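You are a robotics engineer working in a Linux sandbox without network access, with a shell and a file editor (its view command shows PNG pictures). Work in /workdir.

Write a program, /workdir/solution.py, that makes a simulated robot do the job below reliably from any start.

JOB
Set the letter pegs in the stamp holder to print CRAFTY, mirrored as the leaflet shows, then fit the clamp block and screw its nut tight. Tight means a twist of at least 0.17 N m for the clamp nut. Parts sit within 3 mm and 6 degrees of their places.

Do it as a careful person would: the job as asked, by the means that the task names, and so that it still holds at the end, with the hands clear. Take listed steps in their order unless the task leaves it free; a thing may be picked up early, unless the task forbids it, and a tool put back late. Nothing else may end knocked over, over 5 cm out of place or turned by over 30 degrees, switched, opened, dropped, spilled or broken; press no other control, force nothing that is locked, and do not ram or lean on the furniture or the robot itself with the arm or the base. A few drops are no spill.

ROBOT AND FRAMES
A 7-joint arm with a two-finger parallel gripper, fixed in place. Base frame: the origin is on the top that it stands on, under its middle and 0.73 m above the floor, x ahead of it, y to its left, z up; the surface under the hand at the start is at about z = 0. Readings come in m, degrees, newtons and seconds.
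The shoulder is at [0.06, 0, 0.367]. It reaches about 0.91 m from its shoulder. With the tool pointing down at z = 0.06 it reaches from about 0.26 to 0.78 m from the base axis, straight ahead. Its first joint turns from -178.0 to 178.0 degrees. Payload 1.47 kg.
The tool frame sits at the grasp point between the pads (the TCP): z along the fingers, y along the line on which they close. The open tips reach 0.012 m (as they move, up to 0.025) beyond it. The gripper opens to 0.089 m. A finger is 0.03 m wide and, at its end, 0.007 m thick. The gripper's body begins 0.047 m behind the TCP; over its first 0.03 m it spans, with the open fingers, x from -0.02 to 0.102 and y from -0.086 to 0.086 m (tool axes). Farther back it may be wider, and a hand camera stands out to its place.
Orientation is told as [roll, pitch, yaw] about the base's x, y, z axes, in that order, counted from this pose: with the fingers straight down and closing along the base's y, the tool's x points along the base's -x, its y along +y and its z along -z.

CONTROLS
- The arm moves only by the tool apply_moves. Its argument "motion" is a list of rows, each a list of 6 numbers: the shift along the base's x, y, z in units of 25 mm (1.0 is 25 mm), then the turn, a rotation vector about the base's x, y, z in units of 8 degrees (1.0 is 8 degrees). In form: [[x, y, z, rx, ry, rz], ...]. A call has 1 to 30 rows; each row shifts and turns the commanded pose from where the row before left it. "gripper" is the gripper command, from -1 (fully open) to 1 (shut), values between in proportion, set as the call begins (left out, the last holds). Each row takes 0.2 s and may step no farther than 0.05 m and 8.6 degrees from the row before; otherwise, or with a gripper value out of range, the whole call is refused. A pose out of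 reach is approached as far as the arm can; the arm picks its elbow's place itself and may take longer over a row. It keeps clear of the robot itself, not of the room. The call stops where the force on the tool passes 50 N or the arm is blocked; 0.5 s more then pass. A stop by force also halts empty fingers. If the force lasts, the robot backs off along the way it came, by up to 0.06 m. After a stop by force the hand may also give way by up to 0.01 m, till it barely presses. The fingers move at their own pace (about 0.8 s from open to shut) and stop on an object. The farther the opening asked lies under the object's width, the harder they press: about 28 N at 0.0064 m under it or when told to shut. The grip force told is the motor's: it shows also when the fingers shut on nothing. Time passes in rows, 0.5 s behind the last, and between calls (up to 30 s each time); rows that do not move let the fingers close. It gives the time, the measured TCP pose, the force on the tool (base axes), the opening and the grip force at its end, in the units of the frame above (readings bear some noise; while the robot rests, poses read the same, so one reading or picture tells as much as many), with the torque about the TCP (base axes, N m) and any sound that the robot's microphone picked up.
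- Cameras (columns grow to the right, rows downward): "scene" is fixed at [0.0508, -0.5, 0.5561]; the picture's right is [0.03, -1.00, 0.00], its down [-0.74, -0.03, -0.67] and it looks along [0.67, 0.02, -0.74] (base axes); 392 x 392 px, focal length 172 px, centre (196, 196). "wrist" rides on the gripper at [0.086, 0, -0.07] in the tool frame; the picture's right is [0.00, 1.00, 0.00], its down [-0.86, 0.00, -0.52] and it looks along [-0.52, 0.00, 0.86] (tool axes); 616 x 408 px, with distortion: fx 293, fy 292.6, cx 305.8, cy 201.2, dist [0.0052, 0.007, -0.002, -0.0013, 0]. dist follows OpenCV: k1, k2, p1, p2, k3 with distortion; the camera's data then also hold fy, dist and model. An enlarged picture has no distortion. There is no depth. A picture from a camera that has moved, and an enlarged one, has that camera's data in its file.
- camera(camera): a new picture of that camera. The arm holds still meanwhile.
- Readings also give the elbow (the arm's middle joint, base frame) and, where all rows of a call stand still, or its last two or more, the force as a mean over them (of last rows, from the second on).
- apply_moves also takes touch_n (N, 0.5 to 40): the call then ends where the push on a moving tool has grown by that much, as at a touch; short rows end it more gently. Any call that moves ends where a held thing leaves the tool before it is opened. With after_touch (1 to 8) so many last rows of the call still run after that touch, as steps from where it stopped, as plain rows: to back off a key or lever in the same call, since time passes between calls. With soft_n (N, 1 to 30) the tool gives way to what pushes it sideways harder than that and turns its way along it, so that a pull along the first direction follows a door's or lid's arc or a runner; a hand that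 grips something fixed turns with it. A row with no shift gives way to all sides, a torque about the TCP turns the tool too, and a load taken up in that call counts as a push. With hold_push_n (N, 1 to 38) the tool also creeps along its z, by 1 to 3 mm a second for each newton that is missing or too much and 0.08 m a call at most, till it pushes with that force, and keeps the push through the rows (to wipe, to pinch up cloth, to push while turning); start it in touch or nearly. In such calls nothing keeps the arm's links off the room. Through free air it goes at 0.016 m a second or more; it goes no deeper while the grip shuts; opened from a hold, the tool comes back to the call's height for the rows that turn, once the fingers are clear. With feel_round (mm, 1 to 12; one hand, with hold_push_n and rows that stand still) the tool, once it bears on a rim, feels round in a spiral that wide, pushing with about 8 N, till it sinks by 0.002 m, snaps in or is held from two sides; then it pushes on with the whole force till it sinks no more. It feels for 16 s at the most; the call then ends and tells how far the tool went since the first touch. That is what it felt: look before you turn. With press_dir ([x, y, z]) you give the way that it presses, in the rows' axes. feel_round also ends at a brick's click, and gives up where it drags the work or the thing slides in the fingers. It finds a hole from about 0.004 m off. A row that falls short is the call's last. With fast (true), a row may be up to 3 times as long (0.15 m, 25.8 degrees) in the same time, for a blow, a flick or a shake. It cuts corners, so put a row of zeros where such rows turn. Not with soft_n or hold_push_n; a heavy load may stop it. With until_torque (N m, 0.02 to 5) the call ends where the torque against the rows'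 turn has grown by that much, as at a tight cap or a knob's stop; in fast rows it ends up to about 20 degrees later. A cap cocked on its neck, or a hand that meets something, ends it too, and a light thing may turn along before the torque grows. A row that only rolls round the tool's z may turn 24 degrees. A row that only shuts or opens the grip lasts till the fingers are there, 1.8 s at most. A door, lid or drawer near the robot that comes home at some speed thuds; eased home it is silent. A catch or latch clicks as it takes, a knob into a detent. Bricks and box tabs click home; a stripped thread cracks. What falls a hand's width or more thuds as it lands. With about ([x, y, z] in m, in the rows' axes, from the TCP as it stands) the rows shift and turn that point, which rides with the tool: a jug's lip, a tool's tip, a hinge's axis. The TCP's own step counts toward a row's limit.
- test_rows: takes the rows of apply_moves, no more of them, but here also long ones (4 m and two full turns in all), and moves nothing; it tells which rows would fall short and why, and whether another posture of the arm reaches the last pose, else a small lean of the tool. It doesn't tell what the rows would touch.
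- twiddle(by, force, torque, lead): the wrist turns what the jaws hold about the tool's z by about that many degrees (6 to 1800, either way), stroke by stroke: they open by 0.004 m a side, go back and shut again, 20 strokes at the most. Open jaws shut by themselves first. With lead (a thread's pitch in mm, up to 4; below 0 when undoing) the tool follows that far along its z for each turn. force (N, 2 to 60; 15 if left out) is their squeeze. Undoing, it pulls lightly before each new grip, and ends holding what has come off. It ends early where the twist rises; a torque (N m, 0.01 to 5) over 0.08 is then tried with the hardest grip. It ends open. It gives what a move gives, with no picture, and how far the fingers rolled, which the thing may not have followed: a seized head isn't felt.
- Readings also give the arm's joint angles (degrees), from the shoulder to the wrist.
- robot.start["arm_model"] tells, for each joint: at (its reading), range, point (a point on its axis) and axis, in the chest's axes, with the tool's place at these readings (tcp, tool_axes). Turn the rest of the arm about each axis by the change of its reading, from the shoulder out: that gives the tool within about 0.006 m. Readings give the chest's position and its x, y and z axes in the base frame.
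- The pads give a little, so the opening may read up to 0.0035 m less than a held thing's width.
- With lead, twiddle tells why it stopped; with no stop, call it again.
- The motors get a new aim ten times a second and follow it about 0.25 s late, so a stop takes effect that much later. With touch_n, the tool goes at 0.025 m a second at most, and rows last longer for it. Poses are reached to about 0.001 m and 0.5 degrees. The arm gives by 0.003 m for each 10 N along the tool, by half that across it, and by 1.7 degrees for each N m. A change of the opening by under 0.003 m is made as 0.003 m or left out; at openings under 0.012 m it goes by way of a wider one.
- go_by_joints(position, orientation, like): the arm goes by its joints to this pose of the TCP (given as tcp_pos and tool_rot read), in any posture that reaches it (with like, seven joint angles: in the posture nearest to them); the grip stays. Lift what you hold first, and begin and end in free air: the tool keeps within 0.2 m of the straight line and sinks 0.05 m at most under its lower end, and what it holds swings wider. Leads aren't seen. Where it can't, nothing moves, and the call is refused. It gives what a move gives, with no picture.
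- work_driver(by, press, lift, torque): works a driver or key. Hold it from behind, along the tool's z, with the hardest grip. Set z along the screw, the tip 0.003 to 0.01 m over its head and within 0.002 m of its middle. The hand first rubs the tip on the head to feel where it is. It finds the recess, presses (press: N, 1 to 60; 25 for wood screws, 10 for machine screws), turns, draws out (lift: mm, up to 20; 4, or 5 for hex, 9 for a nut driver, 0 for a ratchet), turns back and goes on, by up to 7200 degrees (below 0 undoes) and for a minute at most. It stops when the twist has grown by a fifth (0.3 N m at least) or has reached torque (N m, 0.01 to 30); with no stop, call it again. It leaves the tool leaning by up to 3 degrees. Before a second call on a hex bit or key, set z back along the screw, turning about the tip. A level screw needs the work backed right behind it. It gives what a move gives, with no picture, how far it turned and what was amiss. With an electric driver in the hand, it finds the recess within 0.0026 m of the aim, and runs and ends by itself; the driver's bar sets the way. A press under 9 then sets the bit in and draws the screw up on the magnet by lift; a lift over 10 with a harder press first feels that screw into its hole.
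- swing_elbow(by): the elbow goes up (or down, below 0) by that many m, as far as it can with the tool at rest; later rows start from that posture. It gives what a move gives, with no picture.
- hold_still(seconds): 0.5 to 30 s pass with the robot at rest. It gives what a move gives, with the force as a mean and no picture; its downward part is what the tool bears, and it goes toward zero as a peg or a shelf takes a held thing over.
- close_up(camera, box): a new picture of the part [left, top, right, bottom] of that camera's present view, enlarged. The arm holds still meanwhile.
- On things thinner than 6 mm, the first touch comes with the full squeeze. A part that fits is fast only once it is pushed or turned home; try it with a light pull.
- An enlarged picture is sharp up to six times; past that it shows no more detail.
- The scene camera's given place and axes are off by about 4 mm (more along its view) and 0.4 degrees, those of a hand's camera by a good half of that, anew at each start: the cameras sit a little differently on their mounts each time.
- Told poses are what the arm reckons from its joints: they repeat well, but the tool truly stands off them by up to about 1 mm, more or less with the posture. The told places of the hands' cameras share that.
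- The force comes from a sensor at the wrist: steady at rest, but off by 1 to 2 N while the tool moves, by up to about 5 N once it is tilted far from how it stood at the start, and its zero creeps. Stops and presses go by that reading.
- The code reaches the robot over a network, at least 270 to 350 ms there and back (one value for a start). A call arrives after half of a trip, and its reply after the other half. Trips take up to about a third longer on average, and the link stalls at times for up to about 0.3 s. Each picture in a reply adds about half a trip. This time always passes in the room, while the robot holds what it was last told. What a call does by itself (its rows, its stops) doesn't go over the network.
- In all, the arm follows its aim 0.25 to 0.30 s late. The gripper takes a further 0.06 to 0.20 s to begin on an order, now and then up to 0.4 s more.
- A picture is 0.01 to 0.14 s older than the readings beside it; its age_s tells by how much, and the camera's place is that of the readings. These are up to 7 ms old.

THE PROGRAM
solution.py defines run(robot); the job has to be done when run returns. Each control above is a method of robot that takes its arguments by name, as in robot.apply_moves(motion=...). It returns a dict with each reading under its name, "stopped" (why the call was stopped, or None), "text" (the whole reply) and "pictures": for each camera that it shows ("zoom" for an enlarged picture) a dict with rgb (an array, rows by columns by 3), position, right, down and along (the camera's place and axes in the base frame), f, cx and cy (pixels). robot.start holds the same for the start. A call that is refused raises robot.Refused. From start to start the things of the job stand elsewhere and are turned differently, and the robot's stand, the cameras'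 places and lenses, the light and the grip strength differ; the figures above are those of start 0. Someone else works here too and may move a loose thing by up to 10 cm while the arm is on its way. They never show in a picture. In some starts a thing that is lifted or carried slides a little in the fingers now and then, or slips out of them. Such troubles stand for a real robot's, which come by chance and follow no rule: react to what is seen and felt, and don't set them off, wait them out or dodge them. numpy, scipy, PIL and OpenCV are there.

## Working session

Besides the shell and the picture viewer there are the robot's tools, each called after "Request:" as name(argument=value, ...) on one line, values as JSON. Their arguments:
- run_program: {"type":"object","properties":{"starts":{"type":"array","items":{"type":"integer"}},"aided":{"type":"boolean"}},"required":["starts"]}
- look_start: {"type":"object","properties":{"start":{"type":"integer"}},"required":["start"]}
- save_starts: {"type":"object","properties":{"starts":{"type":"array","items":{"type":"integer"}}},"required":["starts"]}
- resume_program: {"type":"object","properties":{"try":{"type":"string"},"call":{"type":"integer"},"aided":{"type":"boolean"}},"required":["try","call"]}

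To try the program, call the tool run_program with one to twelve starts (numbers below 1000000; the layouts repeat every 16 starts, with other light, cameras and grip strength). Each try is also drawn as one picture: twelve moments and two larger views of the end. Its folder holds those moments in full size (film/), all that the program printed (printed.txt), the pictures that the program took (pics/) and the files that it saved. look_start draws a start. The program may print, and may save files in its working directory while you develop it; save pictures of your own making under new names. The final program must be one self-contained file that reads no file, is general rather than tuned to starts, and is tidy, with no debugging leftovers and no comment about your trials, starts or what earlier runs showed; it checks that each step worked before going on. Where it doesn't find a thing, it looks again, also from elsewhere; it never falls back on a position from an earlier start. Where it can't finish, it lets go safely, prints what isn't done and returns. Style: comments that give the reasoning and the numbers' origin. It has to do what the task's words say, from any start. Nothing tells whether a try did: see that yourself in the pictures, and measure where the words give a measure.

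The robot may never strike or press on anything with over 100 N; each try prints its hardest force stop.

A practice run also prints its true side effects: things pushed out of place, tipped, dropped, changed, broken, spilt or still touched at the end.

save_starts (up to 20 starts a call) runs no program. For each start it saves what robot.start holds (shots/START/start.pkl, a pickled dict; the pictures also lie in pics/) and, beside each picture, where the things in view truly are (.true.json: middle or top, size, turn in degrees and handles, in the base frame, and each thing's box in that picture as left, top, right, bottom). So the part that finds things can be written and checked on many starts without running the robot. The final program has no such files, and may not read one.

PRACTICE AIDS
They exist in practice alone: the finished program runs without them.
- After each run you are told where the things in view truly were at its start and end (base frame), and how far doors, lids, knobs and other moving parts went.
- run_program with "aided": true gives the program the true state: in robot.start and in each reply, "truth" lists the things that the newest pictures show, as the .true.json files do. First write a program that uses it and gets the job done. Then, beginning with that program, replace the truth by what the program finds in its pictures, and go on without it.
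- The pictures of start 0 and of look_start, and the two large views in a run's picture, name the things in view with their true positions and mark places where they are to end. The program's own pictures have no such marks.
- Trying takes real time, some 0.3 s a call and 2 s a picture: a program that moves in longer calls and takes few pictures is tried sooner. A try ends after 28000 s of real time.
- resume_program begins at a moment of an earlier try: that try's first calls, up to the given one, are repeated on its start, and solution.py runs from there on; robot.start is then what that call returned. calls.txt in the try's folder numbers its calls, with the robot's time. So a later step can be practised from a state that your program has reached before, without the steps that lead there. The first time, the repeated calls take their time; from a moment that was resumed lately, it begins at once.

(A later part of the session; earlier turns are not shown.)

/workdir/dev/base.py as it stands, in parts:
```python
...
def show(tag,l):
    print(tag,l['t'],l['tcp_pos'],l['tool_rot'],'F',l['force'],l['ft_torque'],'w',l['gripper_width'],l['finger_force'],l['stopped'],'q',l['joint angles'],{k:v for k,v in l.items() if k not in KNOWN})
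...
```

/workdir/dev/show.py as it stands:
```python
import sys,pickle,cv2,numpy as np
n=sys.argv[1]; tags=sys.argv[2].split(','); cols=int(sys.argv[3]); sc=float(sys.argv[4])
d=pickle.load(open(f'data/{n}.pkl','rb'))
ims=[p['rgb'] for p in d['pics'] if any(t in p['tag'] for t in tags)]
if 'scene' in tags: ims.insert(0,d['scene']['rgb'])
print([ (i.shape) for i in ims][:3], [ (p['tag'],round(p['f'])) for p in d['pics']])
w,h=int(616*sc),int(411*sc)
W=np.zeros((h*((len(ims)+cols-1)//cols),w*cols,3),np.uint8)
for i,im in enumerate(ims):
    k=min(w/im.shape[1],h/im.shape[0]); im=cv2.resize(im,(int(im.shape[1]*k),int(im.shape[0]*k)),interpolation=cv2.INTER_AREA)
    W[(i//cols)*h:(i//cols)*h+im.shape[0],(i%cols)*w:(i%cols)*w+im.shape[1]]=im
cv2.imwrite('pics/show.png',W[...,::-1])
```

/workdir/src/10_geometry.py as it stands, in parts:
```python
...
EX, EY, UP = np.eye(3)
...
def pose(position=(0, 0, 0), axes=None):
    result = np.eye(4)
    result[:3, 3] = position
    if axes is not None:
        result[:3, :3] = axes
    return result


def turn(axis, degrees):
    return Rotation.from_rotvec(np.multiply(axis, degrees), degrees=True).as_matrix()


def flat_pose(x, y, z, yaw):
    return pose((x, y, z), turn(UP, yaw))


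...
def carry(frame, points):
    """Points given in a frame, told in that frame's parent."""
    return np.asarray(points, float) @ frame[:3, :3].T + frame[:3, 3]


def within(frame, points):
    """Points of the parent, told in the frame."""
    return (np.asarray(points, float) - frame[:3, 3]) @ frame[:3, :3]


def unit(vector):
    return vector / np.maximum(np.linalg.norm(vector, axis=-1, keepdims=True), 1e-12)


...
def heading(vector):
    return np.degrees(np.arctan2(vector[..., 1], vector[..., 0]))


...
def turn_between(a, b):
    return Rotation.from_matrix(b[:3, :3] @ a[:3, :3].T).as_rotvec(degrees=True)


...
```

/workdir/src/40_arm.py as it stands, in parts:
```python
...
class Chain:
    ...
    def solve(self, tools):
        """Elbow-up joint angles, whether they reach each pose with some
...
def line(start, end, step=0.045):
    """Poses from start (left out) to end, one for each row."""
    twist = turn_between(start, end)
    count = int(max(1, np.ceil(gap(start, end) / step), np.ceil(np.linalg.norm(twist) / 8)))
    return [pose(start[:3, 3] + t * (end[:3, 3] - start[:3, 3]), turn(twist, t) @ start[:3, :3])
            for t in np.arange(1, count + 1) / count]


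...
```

View /workdir/pics/show.png

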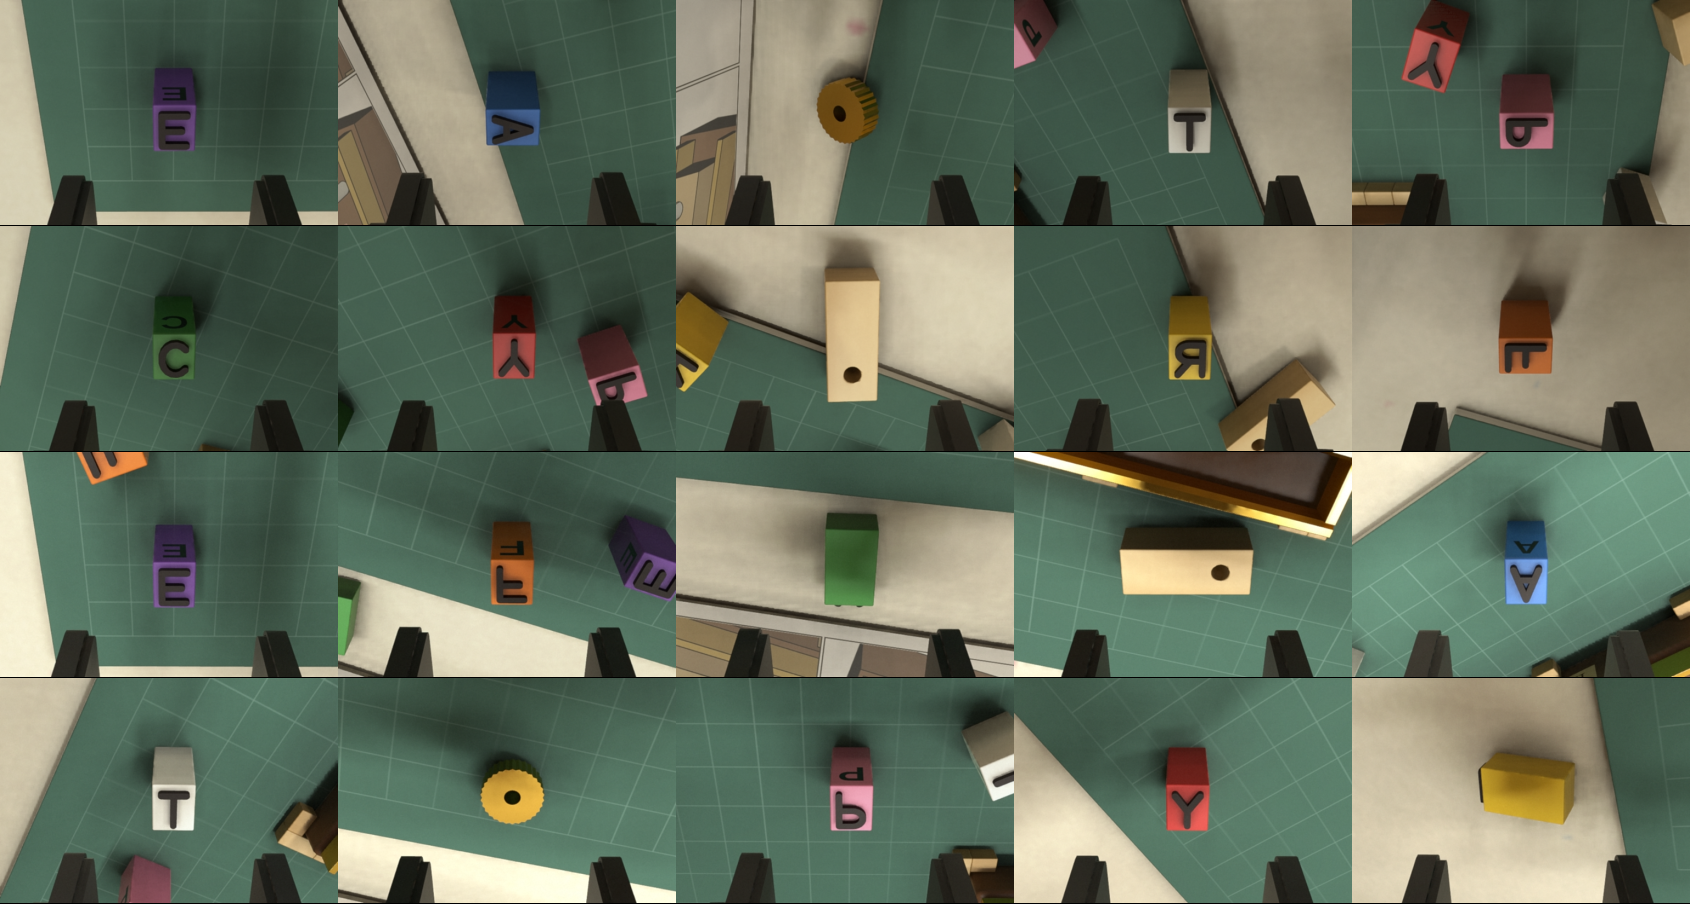

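```bash
cd /workdir
python3 - <<'EOF'
import pickle,numpy as np
d=pickle.load(open('data/7.pkl','rb'))
for p in d['pics'][:4]+d['pics'][9:11]+d['pics'][14:16]: print(p['tag'],p['position'],p['along'],p['right'],p['f'],p['cx'],p['cy'],p['rgb'].shape)
s=pickle.load(open('shots/7/start.pkl','rb')); print({k:v for k,v in s['pictures']['wrist'].items() if k!='rgb'}); print({k:v for k,v in s['pictures']['scene'].items() if k!='rgb'})
print(s.keys())
EOF
python3 - <<'EOF'
import pickle,cv2,numpy as np
ims=[]
for n in range(16):
    s=pickle.load(open(f'/workdir/shots/{n}/start.pkl','rb'))
    ims.append(cv2.resize(s['pictures']['scene']['rgb'],(300,300),interpolation=cv2.INTER_AREA))
W=np.vstack([np.hstack(ims[i*6:(i+1)*6]+[np.zeros((300,300,3),np.uint8)]*(6-len(ims[i*6:(i+1)*6]))) for i in range(3)])
cv2.imwrite('/workdir/pics/show.png',W[...,::-1])
EOF
```

```text
over [0.2052 0.445  0.3936] [-0.0009 -0.518  -0.8554] [ 1.0e+00  7.0e-04 -1.5e-03] 295.7 304.6 201.6 (411, 616, 3)
survey [0.0148 0.286  0.3294] [ 0.0011 -0.356  -0.9345] [1.e+00 3.e-04 1.e-03] 464.8 494.1 317.0 (411, 616, 3)
survey [0.0148 0.2861 0.3294] [ 0.0013 -0.3561 -0.9345] [1.0e+00 4.0e-04 1.2e-03] 464.8 121.7 316.9 (411, 616, 3)
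survey [0.016  0.4467 0.3276] [-5.000e-04 -3.640e-01 -9.314e-01] [ 1.0e+00 -1.2e-03 -1.0e-04] 464.8 494.1 317.0 (411, 616, 3)
holder [0.2068 0.3275 0.2263] [-0.0917  0.2566 -0.9622] [-0.939  -0.344  -0.0022] 506.8 306.0 337.5 (411, 616, 3)
holder [0.3222 0.2882 0.178 ] [-0.7814  0.2873 -0.5541] [-0.3442 -0.9389 -0.0015] 502.7 306.9 341.4 (411, 616, 3)
purple letter peg [0.0676 0.4004 0.1907] [-0.5175  0.0026 -0.8556] [-0.0021 -1.     -0.0018] 868.0 306.9 238.0 (411, 616, 3)
blue letter peg [0.1789 0.4228 0.1896] [-0.5018  0.133  -0.8547] [-0.2585 -0.966   0.0014] 863.9 308.2 233.3 (411, 616, 3)
{'position': array([0.3421, 0.0752, 0.4097]), 'right': array([ 8.e-04,  1.e+00, -8.e-04]), 'down': array([ 8.561e-01, -3.000e-04,  5.169e-01]), 'along': array([ 0.5169, -0.0012, -0.8561]), 'f': 293.0, 'cx': 305.8, 'cy': 201.2, 'fy': 292.6, 'dist': array([ 0.0052,  0.007 , -0.002 , -0.0013,  0.    ]), 'model': 'radial', 'age_s': 0.046}
{'position': array([0.0503, 0.4995, 0.716 ]), 'right': array([-0.8368, -0.5476,  0.    ]), 'down': array([-0.4638,  0.7088, -0.5315]), 'along': array([ 0.2911, -0.4448, -0.847 ]), 'f': 147.3, 'cx': 196.0, 'cy': 196.0, 'age_s': 0.048}
dict_keys(['stopped', 'text', 't', 'tcp_pos', 'tool_rot', 'force', 'ft_torque', 'gripper_width', 'finger_force', 'joint angles', 'elbow', 'chest position', 'chest axes', 'pictures', 'arm_model'])
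```

View /workdir/pics/show.png

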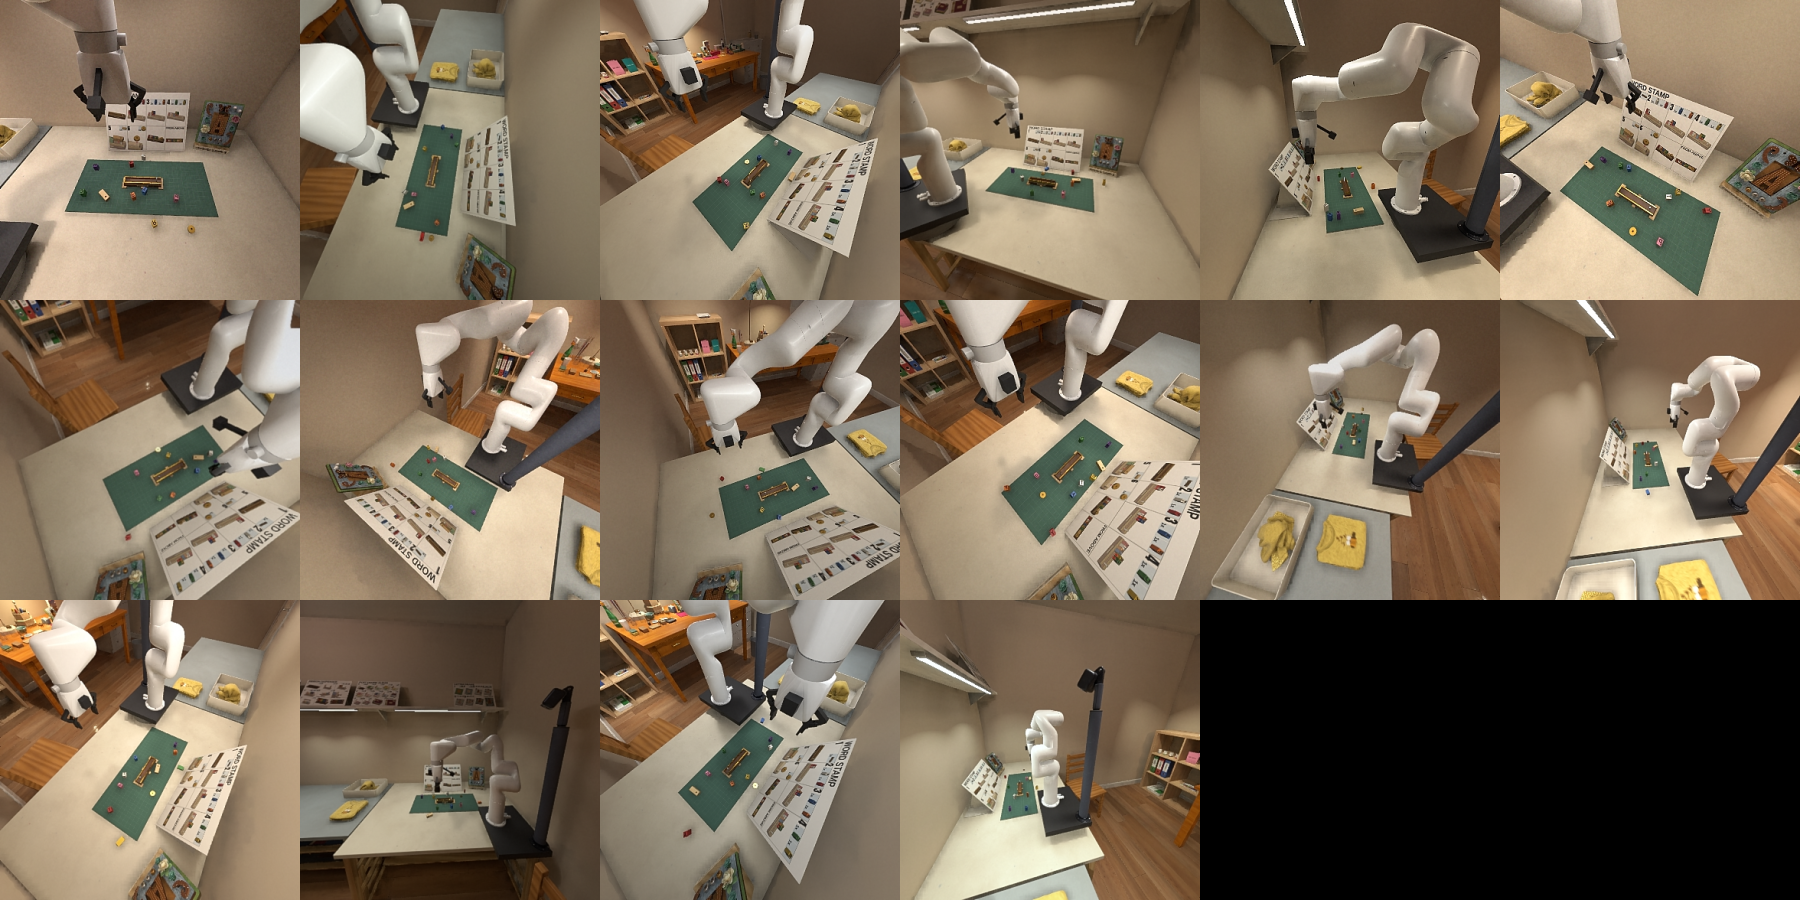

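```bash
cd /workdir && cat > src/20_pictures.py <<'EOF'
# ---------------------------------------------------------------- pictures

def ramp(value, low, high):
    return np.clip((value - low) / (high - low), 0, 1)


class Picture:
    """A picture without distortion. Blinds are boxes that hide what is behind."""

    def __init__(self, data, mount=np.eye(4), gains=1.0, blinds=()):
        self.rgb = cv2.GaussianBlur(np.float32(data["rgb"] * gains), (0, 0), 0.7)
        self.told = pose(data["position"], np.transpose([data["right"], data["down"], data["along"]]))
        self.camera = self.told @ mount
        self.focal = data["f"]
        self.centre = np.array([data["cx"], data["cy"]]) - 0.5     # as array indices
        self.blinds = list(blinds)

    @property
    def eye(self):
        return self.camera[:3, 3]

    def pixels(self, points, camera=None):
        local = within(self.camera if camera is None else camera, points)
        return self.centre + self.focal * local[..., :2] / np.maximum(local[..., 2:], 1e-4)

    def pixel_size(self, point):
        return within(self.camera, point)[..., 2] / self.focal

    def on_level(self, pixels, height):
        flat = (np.asarray(pixels) - self.centre) / self.focal
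        rays = np.concatenate([flat, np.ones_like(flat[..., :1])], -1) @ self.camera[:3, :3].T
        return self.eye + rays * (height - self.eye[2]) / np.minimum(rays[..., 2:], -1e-3)

    def shows(self, points, blinds=()):
        pixels = self.pixels(points)
        seen = ((pixels > 2) & (pixels < np.array(self.rgb.shape[1::-1]) - 3)).all(-1)
        for frame, half in [*self.blinds, *blinds]:
            start = within(frame, self.eye)
            way = within(frame, points) - start + 1e-12
            first, last = (-half - start) / way, (half - start) / way
            enters, leaves = np.minimum(first, last).max(-1), np.maximum(first, last).min(-1)
            seen &= ~((enters < leaves) & (leaves > 0) & (enters < 0.997))
        return seen


def sample(image, pixels):
    rows = np.float32(pixels).reshape(-1, pixels.shape[-2], 2)
    values = cv2.remap(image, rows, None, cv2.INTER_LINEAR, borderMode=cv2.BORDER_REPLICATE)
    return values.reshape(pixels.shape[:-1] + image.shape[2:])


class Edges:
    """Points along the edges of a solid, each with the edge's direction and the
    normals of the two faces that meet there. A round face has no edges of its
    own: its lines count only where they form the outline."""

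    def __init__(self, lines, spacing):
        rows = []
        for start, end, left, right, is_round in lines:
            start, way = np.array(start, float), np.subtract(end, start)
            count = max(1, round(np.linalg.norm(way) / spacing))
            rows += [[*(start + way * (k + 0.5) / count), *unit(way), *left, *right, is_round]
                     for k in range(count)]
        rows = np.array(rows)
        self.points, self.ways, self.left, self.right = np.split(rows[:, :12], 4, 1)
        self.is_round = rows[:, 12] > 0

    def seen_from(self, eye):
        """Which points are in sight, and which of these lie on the outline."""
        view = unit(eye[..., None, :] - self.points)
        left, right = np.sum(view * self.left, -1), np.sum(view * self.right, -1)
        outline = left * right < 0
        # Next to a face seen almost edge-on, an inner edge merges with the outline.
        return outline | ((np.minimum(left, right) > 0.12) & ~self.is_round), outline

    def in_picture(self, picture, frame):
        """The points' pixels, and the direction across the edge at each."""
        pixels = picture.pixels(carry(frame, self.points))
        along = unit(picture.pixels(carry(frame, self.points + 1e-4 * self.ways)) - pixels)
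        return pixels, along[..., ::-1] * (1, -1)


def prism(section, low, high):
    """The edge lines of an upright prism; the section runs anticlockwise."""
    lines, count = [], len(section)
    corners = np.c_[section, np.zeros(count)]
    normals = unit(np.cross(np.roll(corners, -1, 0) - corners, UP))
    for k in range(count):
        a, b = corners[k], corners[(k + 1) % count]
        lines += [(a + high * UP, b + high * UP, normals[k], UP, False),
                  (a + low * UP, b + low * UP, normals[k], -UP, False),
                  (a + low * UP, a + high * UP, normals[k], normals[k - 1], count > 4)]
    return lines


def rectangle(half_x, half_y, x=0.0, y=0.0):
    return np.array([(-1, -1), (1, -1), (1, 1), (-1, 1)]) * (half_x, half_y) + (x, y)


def circle(radius, x=0.0, count=24):
    angles = np.arange(count) * 2 * np.pi / count
    return np.c_[x + radius * np.cos(angles), radius * np.sin(angles)]


def nearest_edges(picture, pixels, across, reach):
    """For each point, the offset (pixels) to a clear change of colour nearby,
    and how clear that is, from 0 to 1."""
    offsets = np.arange(-np.ceil(2 * reach) - 2, np.ceil(2 * reach) + 3) / 2
    colours = sample(picture.rgb, pixels[:, None] + offsets[:, None] * across[:, None])
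    slope = np.linalg.norm(colours[:, 2:] - colours[:, :-2], axis=-1)
    contrast = slope / (colours[:, 1:-1].mean(-1) + 25)
    peaks = (slope[:, 1:-1] >= slope[:, :-2]) & (slope[:, 1:-1] > slope[:, 2:])
    worth = peaks * np.sqrt(contrast[:, 1:-1]) * np.exp(-(offsets[2:-2] / reach) ** 2)
    rows, best = np.arange(len(pixels)), worth.argmax(1) + 1
    before, at, after = (slope[rows, best + k] for k in (-1, 0, 1))
    fine = np.clip((after - before) / np.maximum(2 * at - before - after, 1e-6) / 4, -0.25, 0.25)
    return offsets[best + 1] + fine, ramp(contrast[rows, best], 0.04, 0.14) * (worth.max(1) > 0)


def fit_edges(edges, pictures, model, spreads, reaches, blinds=(), usable=True):
    """Changes a model's numbers, from zero, till its edges lie on the pictures'.

    model(numbers) gives the solid's pose and the correction of the cameras;
    spreads tell how far each number is expected to be off; reaches (m) tell how
    far each round looks. Gives the numbers and the share of edges confirmed."""
    spreads, numbers = np.array(spreads, float), np.zeros(len(spreads))
    for reach in reaches:
        frame, correction = model(numbers)
        pairs = []
        for picture in pictures:
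            picture.camera, kept = picture.camera @ correction, picture.camera
            seen = usable & edges.seen_from(within(frame, picture.eye))[0] & picture.shows(
                carry(frame, edges.points), [(frame @ box, half) for box, half in blinds])
            if seen.any():
                pixels, across = (each[seen] for each in edges.in_picture(picture, frame))
                size = picture.pixel_size(frame[:3, 3])
                offset, clear = nearest_edges(picture, pixels, across, max(reach / size, 1.5))
                pairs.append((picture, edges.points[seen], pixels + offset[:, None] * across,
                              across, clear, max(reach / size / 4, 0.5)))
            picture.camera = kept
        if not pairs:
            return numbers, 0.0

        def misses(numbers):
            frame, correction = model(numbers)
            return np.concatenate([
                np.sum((p.pixels(carry(frame, points), p.camera @ correction) - found) * across, 1) / noise
                for p, points, found, across, _, noise in pairs])

        clear = np.concatenate([pair[4] for pair in pairs])
        for _ in range(3):
            miss = misses(numbers)
            slopes = np.transpose([(misses(numbers + step) - miss) * 100 for step in np.diag(spreads) / 100])
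            # Stray points lose their say; neighbouring points err alike, so four count as one.
            weight = clear / (1 + miss ** 2) / 4
            numbers = numbers - spreads * np.linalg.solve(
                slopes.T @ (slopes * weight[:, None]) + np.eye(len(numbers)),
                slopes.T @ (miss * weight) + numbers / spreads)
    return numbers, np.mean(clear * (np.abs(misses(numbers)) < 2))
EOF
cat > src/25_bench.py <<'EOF'
# ---------------------------------------------------------------- the mat and the holder
# Their frame has its origin on the table under the middle of both, x toward the
# holder's open end and y toward the leaflet. Sizes were measured in pictures.

MAT_HALF, MAT_TOP = np.array([0.3, 0.13]), 0.006
FLOOR, RAIL_TOP, STUD_TOP, STUD_X = 0.028, 0.040, 0.059, 0.060
MAT_COLOUR = np.array([0.69, 1.0, 0.98])        # in light that leaves the table grey


def slab(x, y, z):
    """A box from its ranges along the three axes."""
    ranges = np.array([x, y, z], float)
    return pose(ranges.mean(1)), np.abs(ranges[:, 1] - ranges[:, 0]) / 2


def top_lines(corners, height):
    return [((*a, height), (*b, height), UP, UP, False) for a, b in zip(corners, corners[1:])]


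def holder_lines():
    """The clearest edges: the outside of the brass frame, the stud and the cleats."""
    lines = top_lines([(0.08, 0.0147), (-0.08, 0.0147), (-0.08, -0.0147), (0.08, -0.0147)], RAIL_TOP)
    lines += top_lines([(-0.076, -0.009), (-0.076, 0.009)], RAIL_TOP)
    lines += [line for line in prism(circle(0.003, STUD_X), RAIL_TOP, STUD_TOP - 0.001) if line[4]]
    lines += top_lines([*circle(0.002, STUD_X, 8), (STUD_X + 0.002, 0)], STUD_TOP)
    for side in (-1, 1):
        cleats = [rectangle(0.00965, 0.0263, side * 0.08035), rectangle(0.0063, 0.0263)]
        for a, b, left, right, _ in prism(cleats[0], MAT_TOP, 0.014) + prism(cleats[1], MAT_TOP, 0.014)[::side]:
            if a[2] > MAT_TOP:
                lines.append((a, b, UP, UP, False))
    return lines


MAT_EDGES = Edges(top_lines([*rectangle(*MAT_HALF), -MAT_HALF], MAT_TOP), 0.01)
HOLDER_EDGES = Edges(holder_lines(), 0.003)
HOLDER_BOXES = [slab((-0.082, 0.082), (-0.018, 0.018), (0, FLOOR)),
                slab((-0.08, 0.08), (0.0104, 0.0147), (FLOOR, RAIL_TOP)),
                slab((-0.08, 0.08), (-0.0147, -0.0104), (FLOOR, RAIL_TOP)),
                slab((-0.08, -0.076), (-0.0104, 0.0104), (FLOOR, RAIL_TOP))]


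def mat_likeness(rgb):
    """1 for the mat's blue-green, 0 for the warm colours of the room."""
    red, green, blue = np.log(np.moveaxis(rgb, -1, 0) + 5)
    return ramp(green - red, 0.08, 0.18) * ramp(green - blue, -0.15, -0.05)


def search_mat(pictures, step=0.008):
    """The place where a mat-sized patch of the table is greenest against its
    border, and the share of that patch which is seen to be green."""
    axis = np.arange(-1.0, 1.0, step)
    grid = np.stack([*np.meshgrid(axis, axis), np.full((len(axis),) * 2, MAT_TOP)], -1)
    green = np.float32(np.max([p.shows(grid) * mat_likeness(sample(p.rgb, p.pixels(grid)))
                               for p in pictures], 0))
    size, found = np.round(MAT_HALF / step).astype(int) * 2 + 1, []
    for yaw in range(0, 180, 2):
        turned = sample(green, (carry(flat_pose(0, 0, 0, yaw), grid)[..., :2] - axis[0]) / step)
        inside, wider = (cv2.boxFilter(turned, -1, tuple(map(int, each)), normalize=False)
                         for each in (size, size + 8))
        score = cv2.GaussianBlur(2 * inside - wider, (0, 0), 1)
        best = np.unravel_index(score.argmax(), score.shape)
        found.append((score[best] / size.prod(), yaw, grid[best] * (1, 1, 0)))
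    share, yaw, place = max(found, key=lambda each: each[0])
    # The leaflet faces the robot from beyond the mat.
    return flat_pose(0, 0, 0, yaw) @ flat_pose(*place, 180 * (place[1] < 0)), share


def white_balance(picture, mat):
    """Gains that take the camera's colour cast out, judged by the mat."""
    grid = np.stack(np.meshgrid(np.linspace(-0.28, 0.28, 30), np.linspace(-0.11, 0.11, 12), MAT_TOP), -1)
    points = carry(mat, grid.reshape(-1, 3))
    colours = sample(picture.rgb, picture.pixels(points))[picture.shows(points)]
    return MAT_COLOUR / np.median(colours / (colours[:, 1:2] + 1), axis=0)


def fit_mat(picture, mat):
    def model(numbers):
        return mat @ flat_pose(numbers[0], numbers[1], 0, numbers[2]), np.eye(4)

    numbers, share = fit_edges(MAT_EDGES, [picture], model, (0.02, 0.02, 3), (0.02, 0.012, 0.008, 0.004))
    return model(numbers)[0], share


def fit_holder(pictures, holder):
    """The holder's pose and the error of the camera's mount, which views from
    different sides tell apart. The mount's spreads are the data sheet's."""
    def model(numbers):
        return holder @ flat_pose(*numbers[:4]), pose(numbers[4:7], turn(numbers[7:], 1))

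    spreads = (0.005, 0.005, 0.001, 1, 0.002, 0.002, 0.002, 0.25, 0.25, 0.25)
    reaches = (0.005, 0.004, 0.003, 0.002, 0.0015, 0.001, 0.0007, 0.0007)
    numbers, share = fit_edges(HOLDER_EDGES, pictures, model, spreads, reaches, HOLDER_BOXES)
    return *model(numbers), share
EOF
cat > dev/load.py <<'EOF'
import glob,pickle,sys,time
def source(*skip):
    return '\n\n'.join(open(f).read() for f in sorted(glob.glob('/workdir/src/*.py')) if not any(s in f for s in skip))
exec(source())
np.set_printoptions(precision=2,suppress=True,linewidth=170)
def data(n): return pickle.load(open(f'/workdir/data/{n}.pkl','rb'))
def true_holder(d):
    h=d['truth']['stamp holder']; return flat_pose(h['centre'][0],h['centre'][1],0,h['yaw'])
def draw(p,items,k=2):
    im=cv2.resize(np.clip(p.rgb,0,255).astype(np.uint8),None,fx=k,fy=k,interpolation=cv2.INTER_CUBIC)
    for pts,col in items:
        for u in p.pixels(pts):
            if np.abs(u).max()<5000: cv2.circle(im,tuple(int(round(v)) for v in ((u+0.5)*k-0.5)*16),16,col,-1,cv2.LINE_AA,4)
    return im
def sheet(ims,cols,name='show'):
    h=max(i.shape[0] for i in ims); w=max(i.shape[1] for i in ims)
    W=np.zeros((h*((len(ims)+cols-1)//cols),w*cols,3),np.uint8)
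    for i,im in enumerate(ims): W[(i//cols)*h:(i//cols)*h+im.shape[0],(i%cols)*w:(i%cols)*w+im.shape[1]]=im
    cv2.imwrite(f'/workdir/pics/{name}.png',W[...,::-1])
EOF
cat > dev/t_mat.py <<'EOF'
exec(open('/workdir/dev/load.py').read())
for n in range(16):
    d=data(n); H=true_holder(d); t=time.time()
    m,s=search_mat([Picture(d['scene'])]); e=np.linalg.inv(H)@m
    o=Picture(d['pics'][0]); m2,s2=fit_mat(o,m); e2=np.linalg.inv(H)@m2
    hp=[Picture(p) for p in d['pics'] if p['tag']=='holder']
    h,mount,s3=fit_holder(hp,m2); e3=np.linalg.inv(H)@h
    print(n,'%.2f'%s,e[:2,3]*1e3,'%.1f'%heading(e[:3,0]),'| %.2f'%s2,e2[:2,3]*1e3,'%.1f'%heading(e2[:3,0]),white_balance(o,m2),'| %.2f'%s3,e3[:3,3]*1e3,'%.1f'%heading(e3[:3,0]),mount[:3,3]*1e3,turn_between(np.eye(4),mount),'%.1fs'%(time.time()-t))
    if n==int(sys.argv[1]):
        ims=[]
        for p in hp:
            p.camera=p.camera@mount; pts=carry(h,HOLDER_EDGES.points)
            seen=HOLDER_EDGES.seen_from(within(h,p.eye))[0]&p.shows(pts,[(h@b,hf) for b,hf in HOLDER_BOXES])
            ims.append(draw(p,[(pts[seen],(255,0,255))],1.5))
        sheet(ims[:4],2)
EOF
python3 dev/t_mat.py 7
```

```text
0 0.77 [1. 6.] -0.0 | 0.99 [-2.24  0.1 ] -0.1 [0.92 1.01 1.15] | 0.88 [-0.13 -0.42  0.58] -0.2 [-0.46 -0.48  0.14] [-0.11 -0.11  0.02] 0.2s
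1 0.80 [13. -0.] -0.0 | 0.59 [3.7  3.89] -0.0 [0.9  1.01 1.23] | 0.50 [2.84 0.96 0.56] -0.1 [ 1.54  1.79 -4.29] [ 0.2  -0.1   0.04] 0.2s
2 0.78 [3. 2.] -0.0 | 0.94 [-0.44  3.38] 0.2 [0.87 1.01 1.19] | 0.61 [-0.95  2.43 -1.88] 0.2 [0.91 0.33 0.22] [-0.07 -0.01 -0.04] 0.2s
3 0.70 [-2.96  4.85] 1.0 | 0.51 [-7.47 -0.11] -0.2 [0.9  1.01 1.24] | 0.36 [-6.2  -0.86 -1.62] -0.2 [ 0.47 -0.11 -0.74] [-0.04 -0.07  0.17] 0.2s
4 0.73 [-17.  -8.] -0.0 | 0.99 [-0.3   4.08] 0.1 [0.96 1.01 1.18] | 0.51 [-0.93  2.14 -1.67] 0.1 [ 0.87 -1.98  1.7 ] [-0.07 -0.02 -0.05] 0.2s
5 0.79 [ 3. -0.] -0.0 | 0.98 [-0.53 -1.97] 0.1 [0.91 1.01 1.19] | 0.89 [ 0.13 -0.69 -0.71] 0.4 [-0.89 -1.73  1.29] [-0.19  0.02 -0.16] 0.2s
6 0.75 [-3.  6.] -0.0 | 0.99 [-1.74  0.82] 0.3 [0.91 1.01 1.21] | 0.53 [-0.6   0.09 -4.15] 0.2 [ 0.94 -1.59  4.43] [ 0.13 -0.2  -0.07] 0.2s
7 0.77 [-13.  -2.] 0.0 | 0.92 [-0.99  0.09] -0.1 [0.94 1.01 1.19] | 0.84 [ 0.03 -0.31  0.45] -0.2 [-1.81  0.69  0.19] [-0.08  0.19  0.24] 0.2s
8 0.79 [7. 8.] -0.0 | 0.60 [ 0.96 -2.97] -0.2 [0.91 1.01 1.17] | 0.55 [-0.26 -1.   -0.12] -0.4 [ 0.64 -1.27  5.52] [-0.03 -0.45 -0.11] 0.2s
9 0.79 [-1. -2.] -0.0 | 0.95 [-4.54 -4.85] -0.2 [0.87 1.01 1.21] | 0.39 [-2.43 -3.65 -1.88] -0.1 [-0.63 -1.25  1.59] [-0.68  0.38  0.19] 0.2s
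10 0.67 [-1.  6.] -0.0 | 0.83 [0.16 3.91] -0.2 [0.95 1.01 1.15] | 0.72 [ 0.28  1.09 -1.62] -0.1 [-0.97  0.95  1.92] [-0.06  0.24  0.14] 0.2s
11 0.68 [-3. -2.] -0.0 | 0.97 [-0.06 -2.36] 0.1 [0.89 1.01 1.15] | 0.70 [-0.19  0.13 -0.97] 0.1 [-1.46  0.43  5.23] [0.05 0.13 0.07] 0.2s
12 0.74 [3. 2.] -0.0 | 0.84 [-2.43 -1.58] -0.2 [0.95 1.01 1.16] | 0.86 [-0.49  0.24  0.88] -0.3 [-0.91  0.33 -0.71] [-0.12 -0.18  0.13] 0.2s
13 0.68 [-5. -2.] -0.0 | 0.99 [ 2.02 -3.49] -0.1 [0.92 1.01 1.19] | 0.36 [-0.28 -2.56  0.14] 0.0 [-0.34  0.05  2.37] [ 0.14  0.   -0.05] 0.2s
14 0.79 [7. 6.] 0.0 | 0.78 [ 0.64 -0.95] -0.0 [0.94 1.01 1.14] | 0.88 [-0.52  0.21  0.97] -0.3 [-0.59 -2.72  3.08] [ 0.07 -0.16  0.14] 0.2s
15 0.74 [-9.  8.] -0.0 | 0.84 [-1.34  1.45] 0.1 [0.91 1.01 1.19] | 0.85 [-0.04 -0.02 -0.15] 0.2 [ 1.54 -0.81 -1.74] [ 0.04  0.03 -0.09] 0.2s
```

View /workdir/pics/show.png

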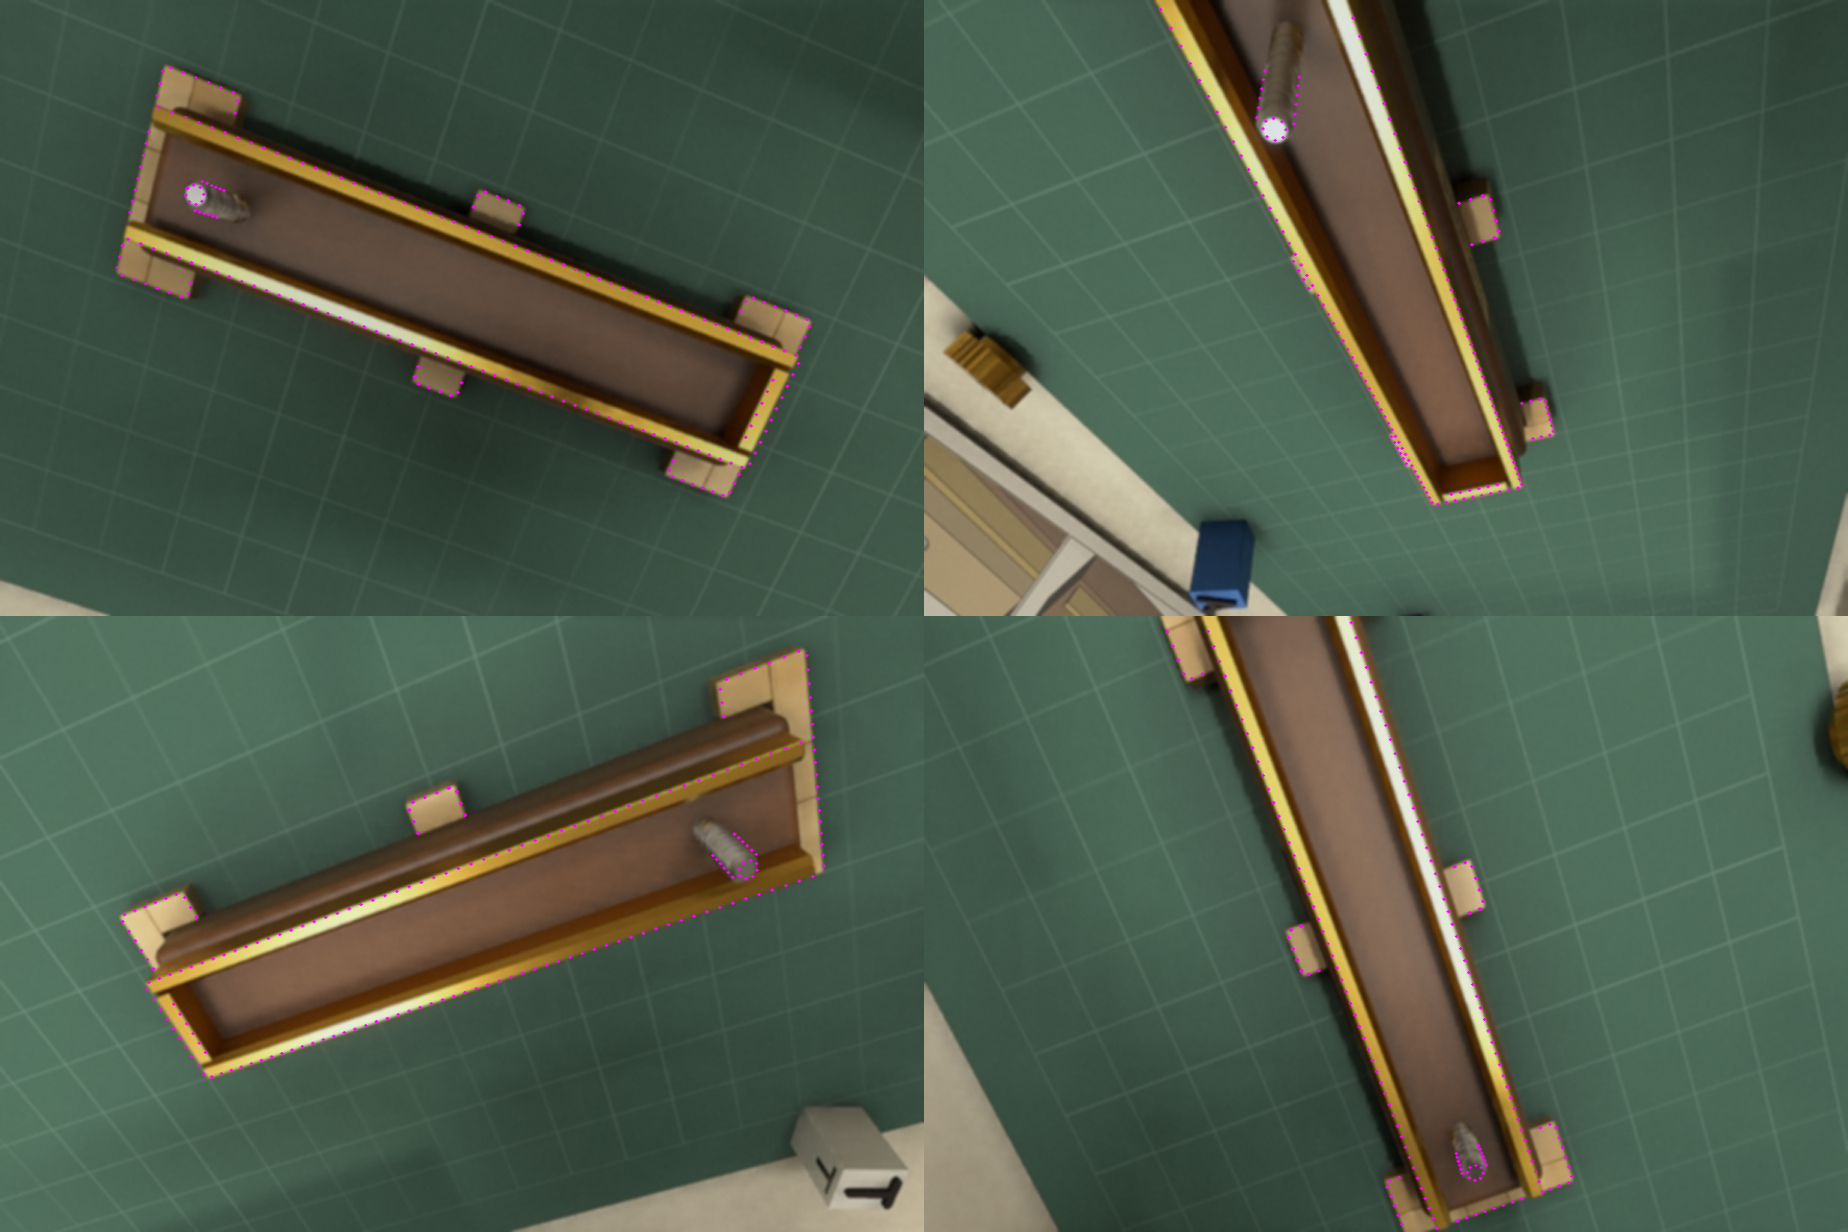

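```bash
cd /workdir && python3 - <<'EOF'
import re
s=open('src/20_pictures.py').read()
s=s.replace('''    own: its lines count only where they form the outline."""

    def __init__(self, lines, spacing):
        rows = []''','''    own: its lines count only where they form the outline. Sided edges are known
    to have the redder side on their left, seen from above."""

    def __init__(self, lines, spacing, sided=False):
        self.sided, rows = sided, []''')
s=s.replace("def nearest_edges(picture, pixels, across, reach):","def nearest_edges(picture, pixels, across, reach, sided):")
s=s.replace('''    slope = np.linalg.norm(colours[:, 2:] - colours[:, :-2], axis=-1)
''','''    change = colours[:, 2:] - colours[:, :-2]
    slope = np.linalg.norm(change, axis=-1) * (change[..., 0] > 0 if sided else 1)
''')
s=s.replace("max(reach / size, 1.5))","max(reach / size, 1.5), edges.sided)")
open('src/20_pictures.py','w').write(s)
s=open('src/25_bench.py').read()
a=s.index('def holder_lines'); b=s.index('HOLDER_BOXES =')
s=s[:a]+'''def holder_lines():
    """The holder's clearest edges: its brass frame and the pale cleats round it."""
    lines = top_lines([(0.08, 0.0147), (-0.08, 0.0147), (-0.08, -0.0147), (0.08, -0.0147)], RAIL_TOP)
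    lines += top_lines([(-0.076, -0.009), (-0.076, 0.009)], RAIL_TOP)
    for cleat in (rectangle(0.00965, 0.0263, -0.08035), rectangle(0.0063, 0.0263),
                  rectangle(0.00965, 0.0263, 0.08035)):
        lines += top_lines([*cleat, cleat[0]], 0.014)
    return lines


MAT_EDGES = Edges(top_lines([-MAT_HALF, *rectangle(*MAT_HALF)[::-1]], MAT_TOP), 0.01, sided=True)
HOLDER_EDGES = Edges(holder_lines(), 0.002, sided=True)
'''+s[b:]
s=s.replace("reaches = (0.005, 0.004,","reaches = (0.008, 0.006, 0.004,")
open('src/25_bench.py','w').write(s)
EOF
python3 dev/t_mat.py 3
```

```text
0 0.77 [1. 6.] -0.0 | 1.00 [-2.23  0.1 ] -0.1 [0.92 1.01 1.15] | 0.90 [-0.05 -0.43  0.51] -0.1 [-0.32 -0.21  0.26] [-0.02 -0.13 -0.02] 0.2s
1 0.80 [13. -0.] -0.0 | 0.57 [3.72 3.89] -0.0 [0.9  1.01 1.23] | 0.60 [-0.04  0.24 -4.88] -0.1 [ 0.77 -0.1   1.27] [ 0.46 -0.22 -0.01] 0.2s
2 0.78 [3. 2.] -0.0 | 0.94 [-0.45  3.38] 0.2 [0.87 1.01 1.19] | 0.93 [0.09 0.66 0.91] -0.2 [ 1.34 -0.46 -2.26] [ 0.09 -0.28  0.22] 0.2s
3 0.70 [-2.96  4.85] 1.0 | 0.51 [-7.47 -0.11] -0.2 [0.9  1.01 1.24] | 0.83 [ 0.58 -1.16 -0.26] -0.3 [ 1.75 -2.6   8.59] [0.18 0.05 0.24] 0.2s
4 0.73 [-17.  -8.] -0.0 | 0.98 [-0.3   4.09] 0.1 [0.96 1.01 1.18] | 0.88 [-0.18  0.53  0.06] -0.3 [ 1.03 -2.83  0.25] [ 0.1  -0.21  0.26] 0.2s
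5 0.79 [ 3. -0.] -0.0 | 0.96 [-0.55 -1.95] 0.1 [0.91 1.01 1.19] | 0.93 [ 0.22 -0.71 -0.77] 0.3 [-0.86 -1.4   1.43] [-0.08 -0.02 -0.07] 0.2s
6 0.75 [-3.  6.] -0.0 | 0.99 [-1.74  0.82] 0.3 [0.91 1.01 1.21] | 0.88 [ 0.37 -0.56 -0.49] 0.4 [-0.97 -1.6   0.25] [ 0.07  0.1  -0.14] 0.2s
7 0.77 [-13.  -2.] 0.0 | 0.92 [-0.98  0.09] -0.1 [0.94 1.01 1.19] | 0.87 [ 0.06 -0.32  0.47] -0.2 [-1.79  0.81  0.21] [-0.05  0.18  0.27] 0.2s
8 0.79 [7. 8.] -0.0 | 0.60 [ 0.92 -2.97] -0.2 [0.91 1.01 1.17] | 0.88 [-0.27 -0.24  0.68] -0.5 [-1.46 -1.18  5.83] [-0.07 -0.17  0.22] 0.2s
9 0.79 [-1. -2.] -0.0 | 0.94 [-4.54 -4.83] -0.2 [0.87 1.01 1.21] | 0.56 [-1.97 -3.38 -4.  ] -0.3 [ 1.86 -0.54  6.36] [-0.14 -0.26  0.09] 0.2s
10 0.67 [-1.  6.] -0.0 | 0.83 [0.16 3.91] -0.2 [0.95 1.01 1.15] | 0.92 [0.18 0.7  1.19] -0.4 [-0.13  3.06 -0.01] [-0.01 -0.06  0.4 ] 0.2s
11 0.68 [-3. -2.] -0.0 | 0.98 [ 0.01 -2.36] 0.1 [0.89 1.01 1.15] | 0.92 [-0.14  0.44 -0.23] -0.0 [-2.16  0.82  4.1 ] [0.01 0.18 0.2 ] 0.2s
12 0.74 [3. 2.] -0.0 | 0.82 [-2.72 -1.58] -0.2 [0.95 1.01 1.16] | 0.90 [-0.38  0.23  0.9 ] -0.4 [-0.9   0.33 -0.79] [-0.13 -0.2   0.21] 0.2s
13 0.68 [-5. -2.] -0.0 | 0.99 [ 2.   -3.49] -0.1 [0.92 1.01 1.19] | 0.54 [0.18 1.19 8.31] -0.0 [-0.82  4.32 -5.11] [-0.37  0.31  0.15] 0.2s
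14 0.79 [7. 6.] 0.0 | 0.78 [ 0.64 -0.95] -0.0 [0.94 1.01 1.14] | 0.91 [-0.43  0.21  1.03] -0.3 [-0.69 -2.6   3.09] [ 0.1  -0.14  0.21] 0.2s
15 0.74 [-9.  8.] -0.0 | 0.84 [-1.39  1.45] 0.1 [0.91 1.01 1.19] | 0.88 [ 0.   -0.03 -0.19] 0.2 [ 1.69 -0.55 -1.59] [ 0.13 -0.04 -0.01] 0.2s
```

```bash
cd /workdir && python3 dev/t_mat.py 13 >/dev/null; python3 - <<'EOF'
import cv2
im=cv2.imread('/workdir/pics/show.png'); cv2.imwrite('/workdir/pics/show.png',cv2.resize(im,None,fx=0.7,fy=0.7,interpolation=cv2.INTER_AREA))
EOF
```

```text
(no output)
```

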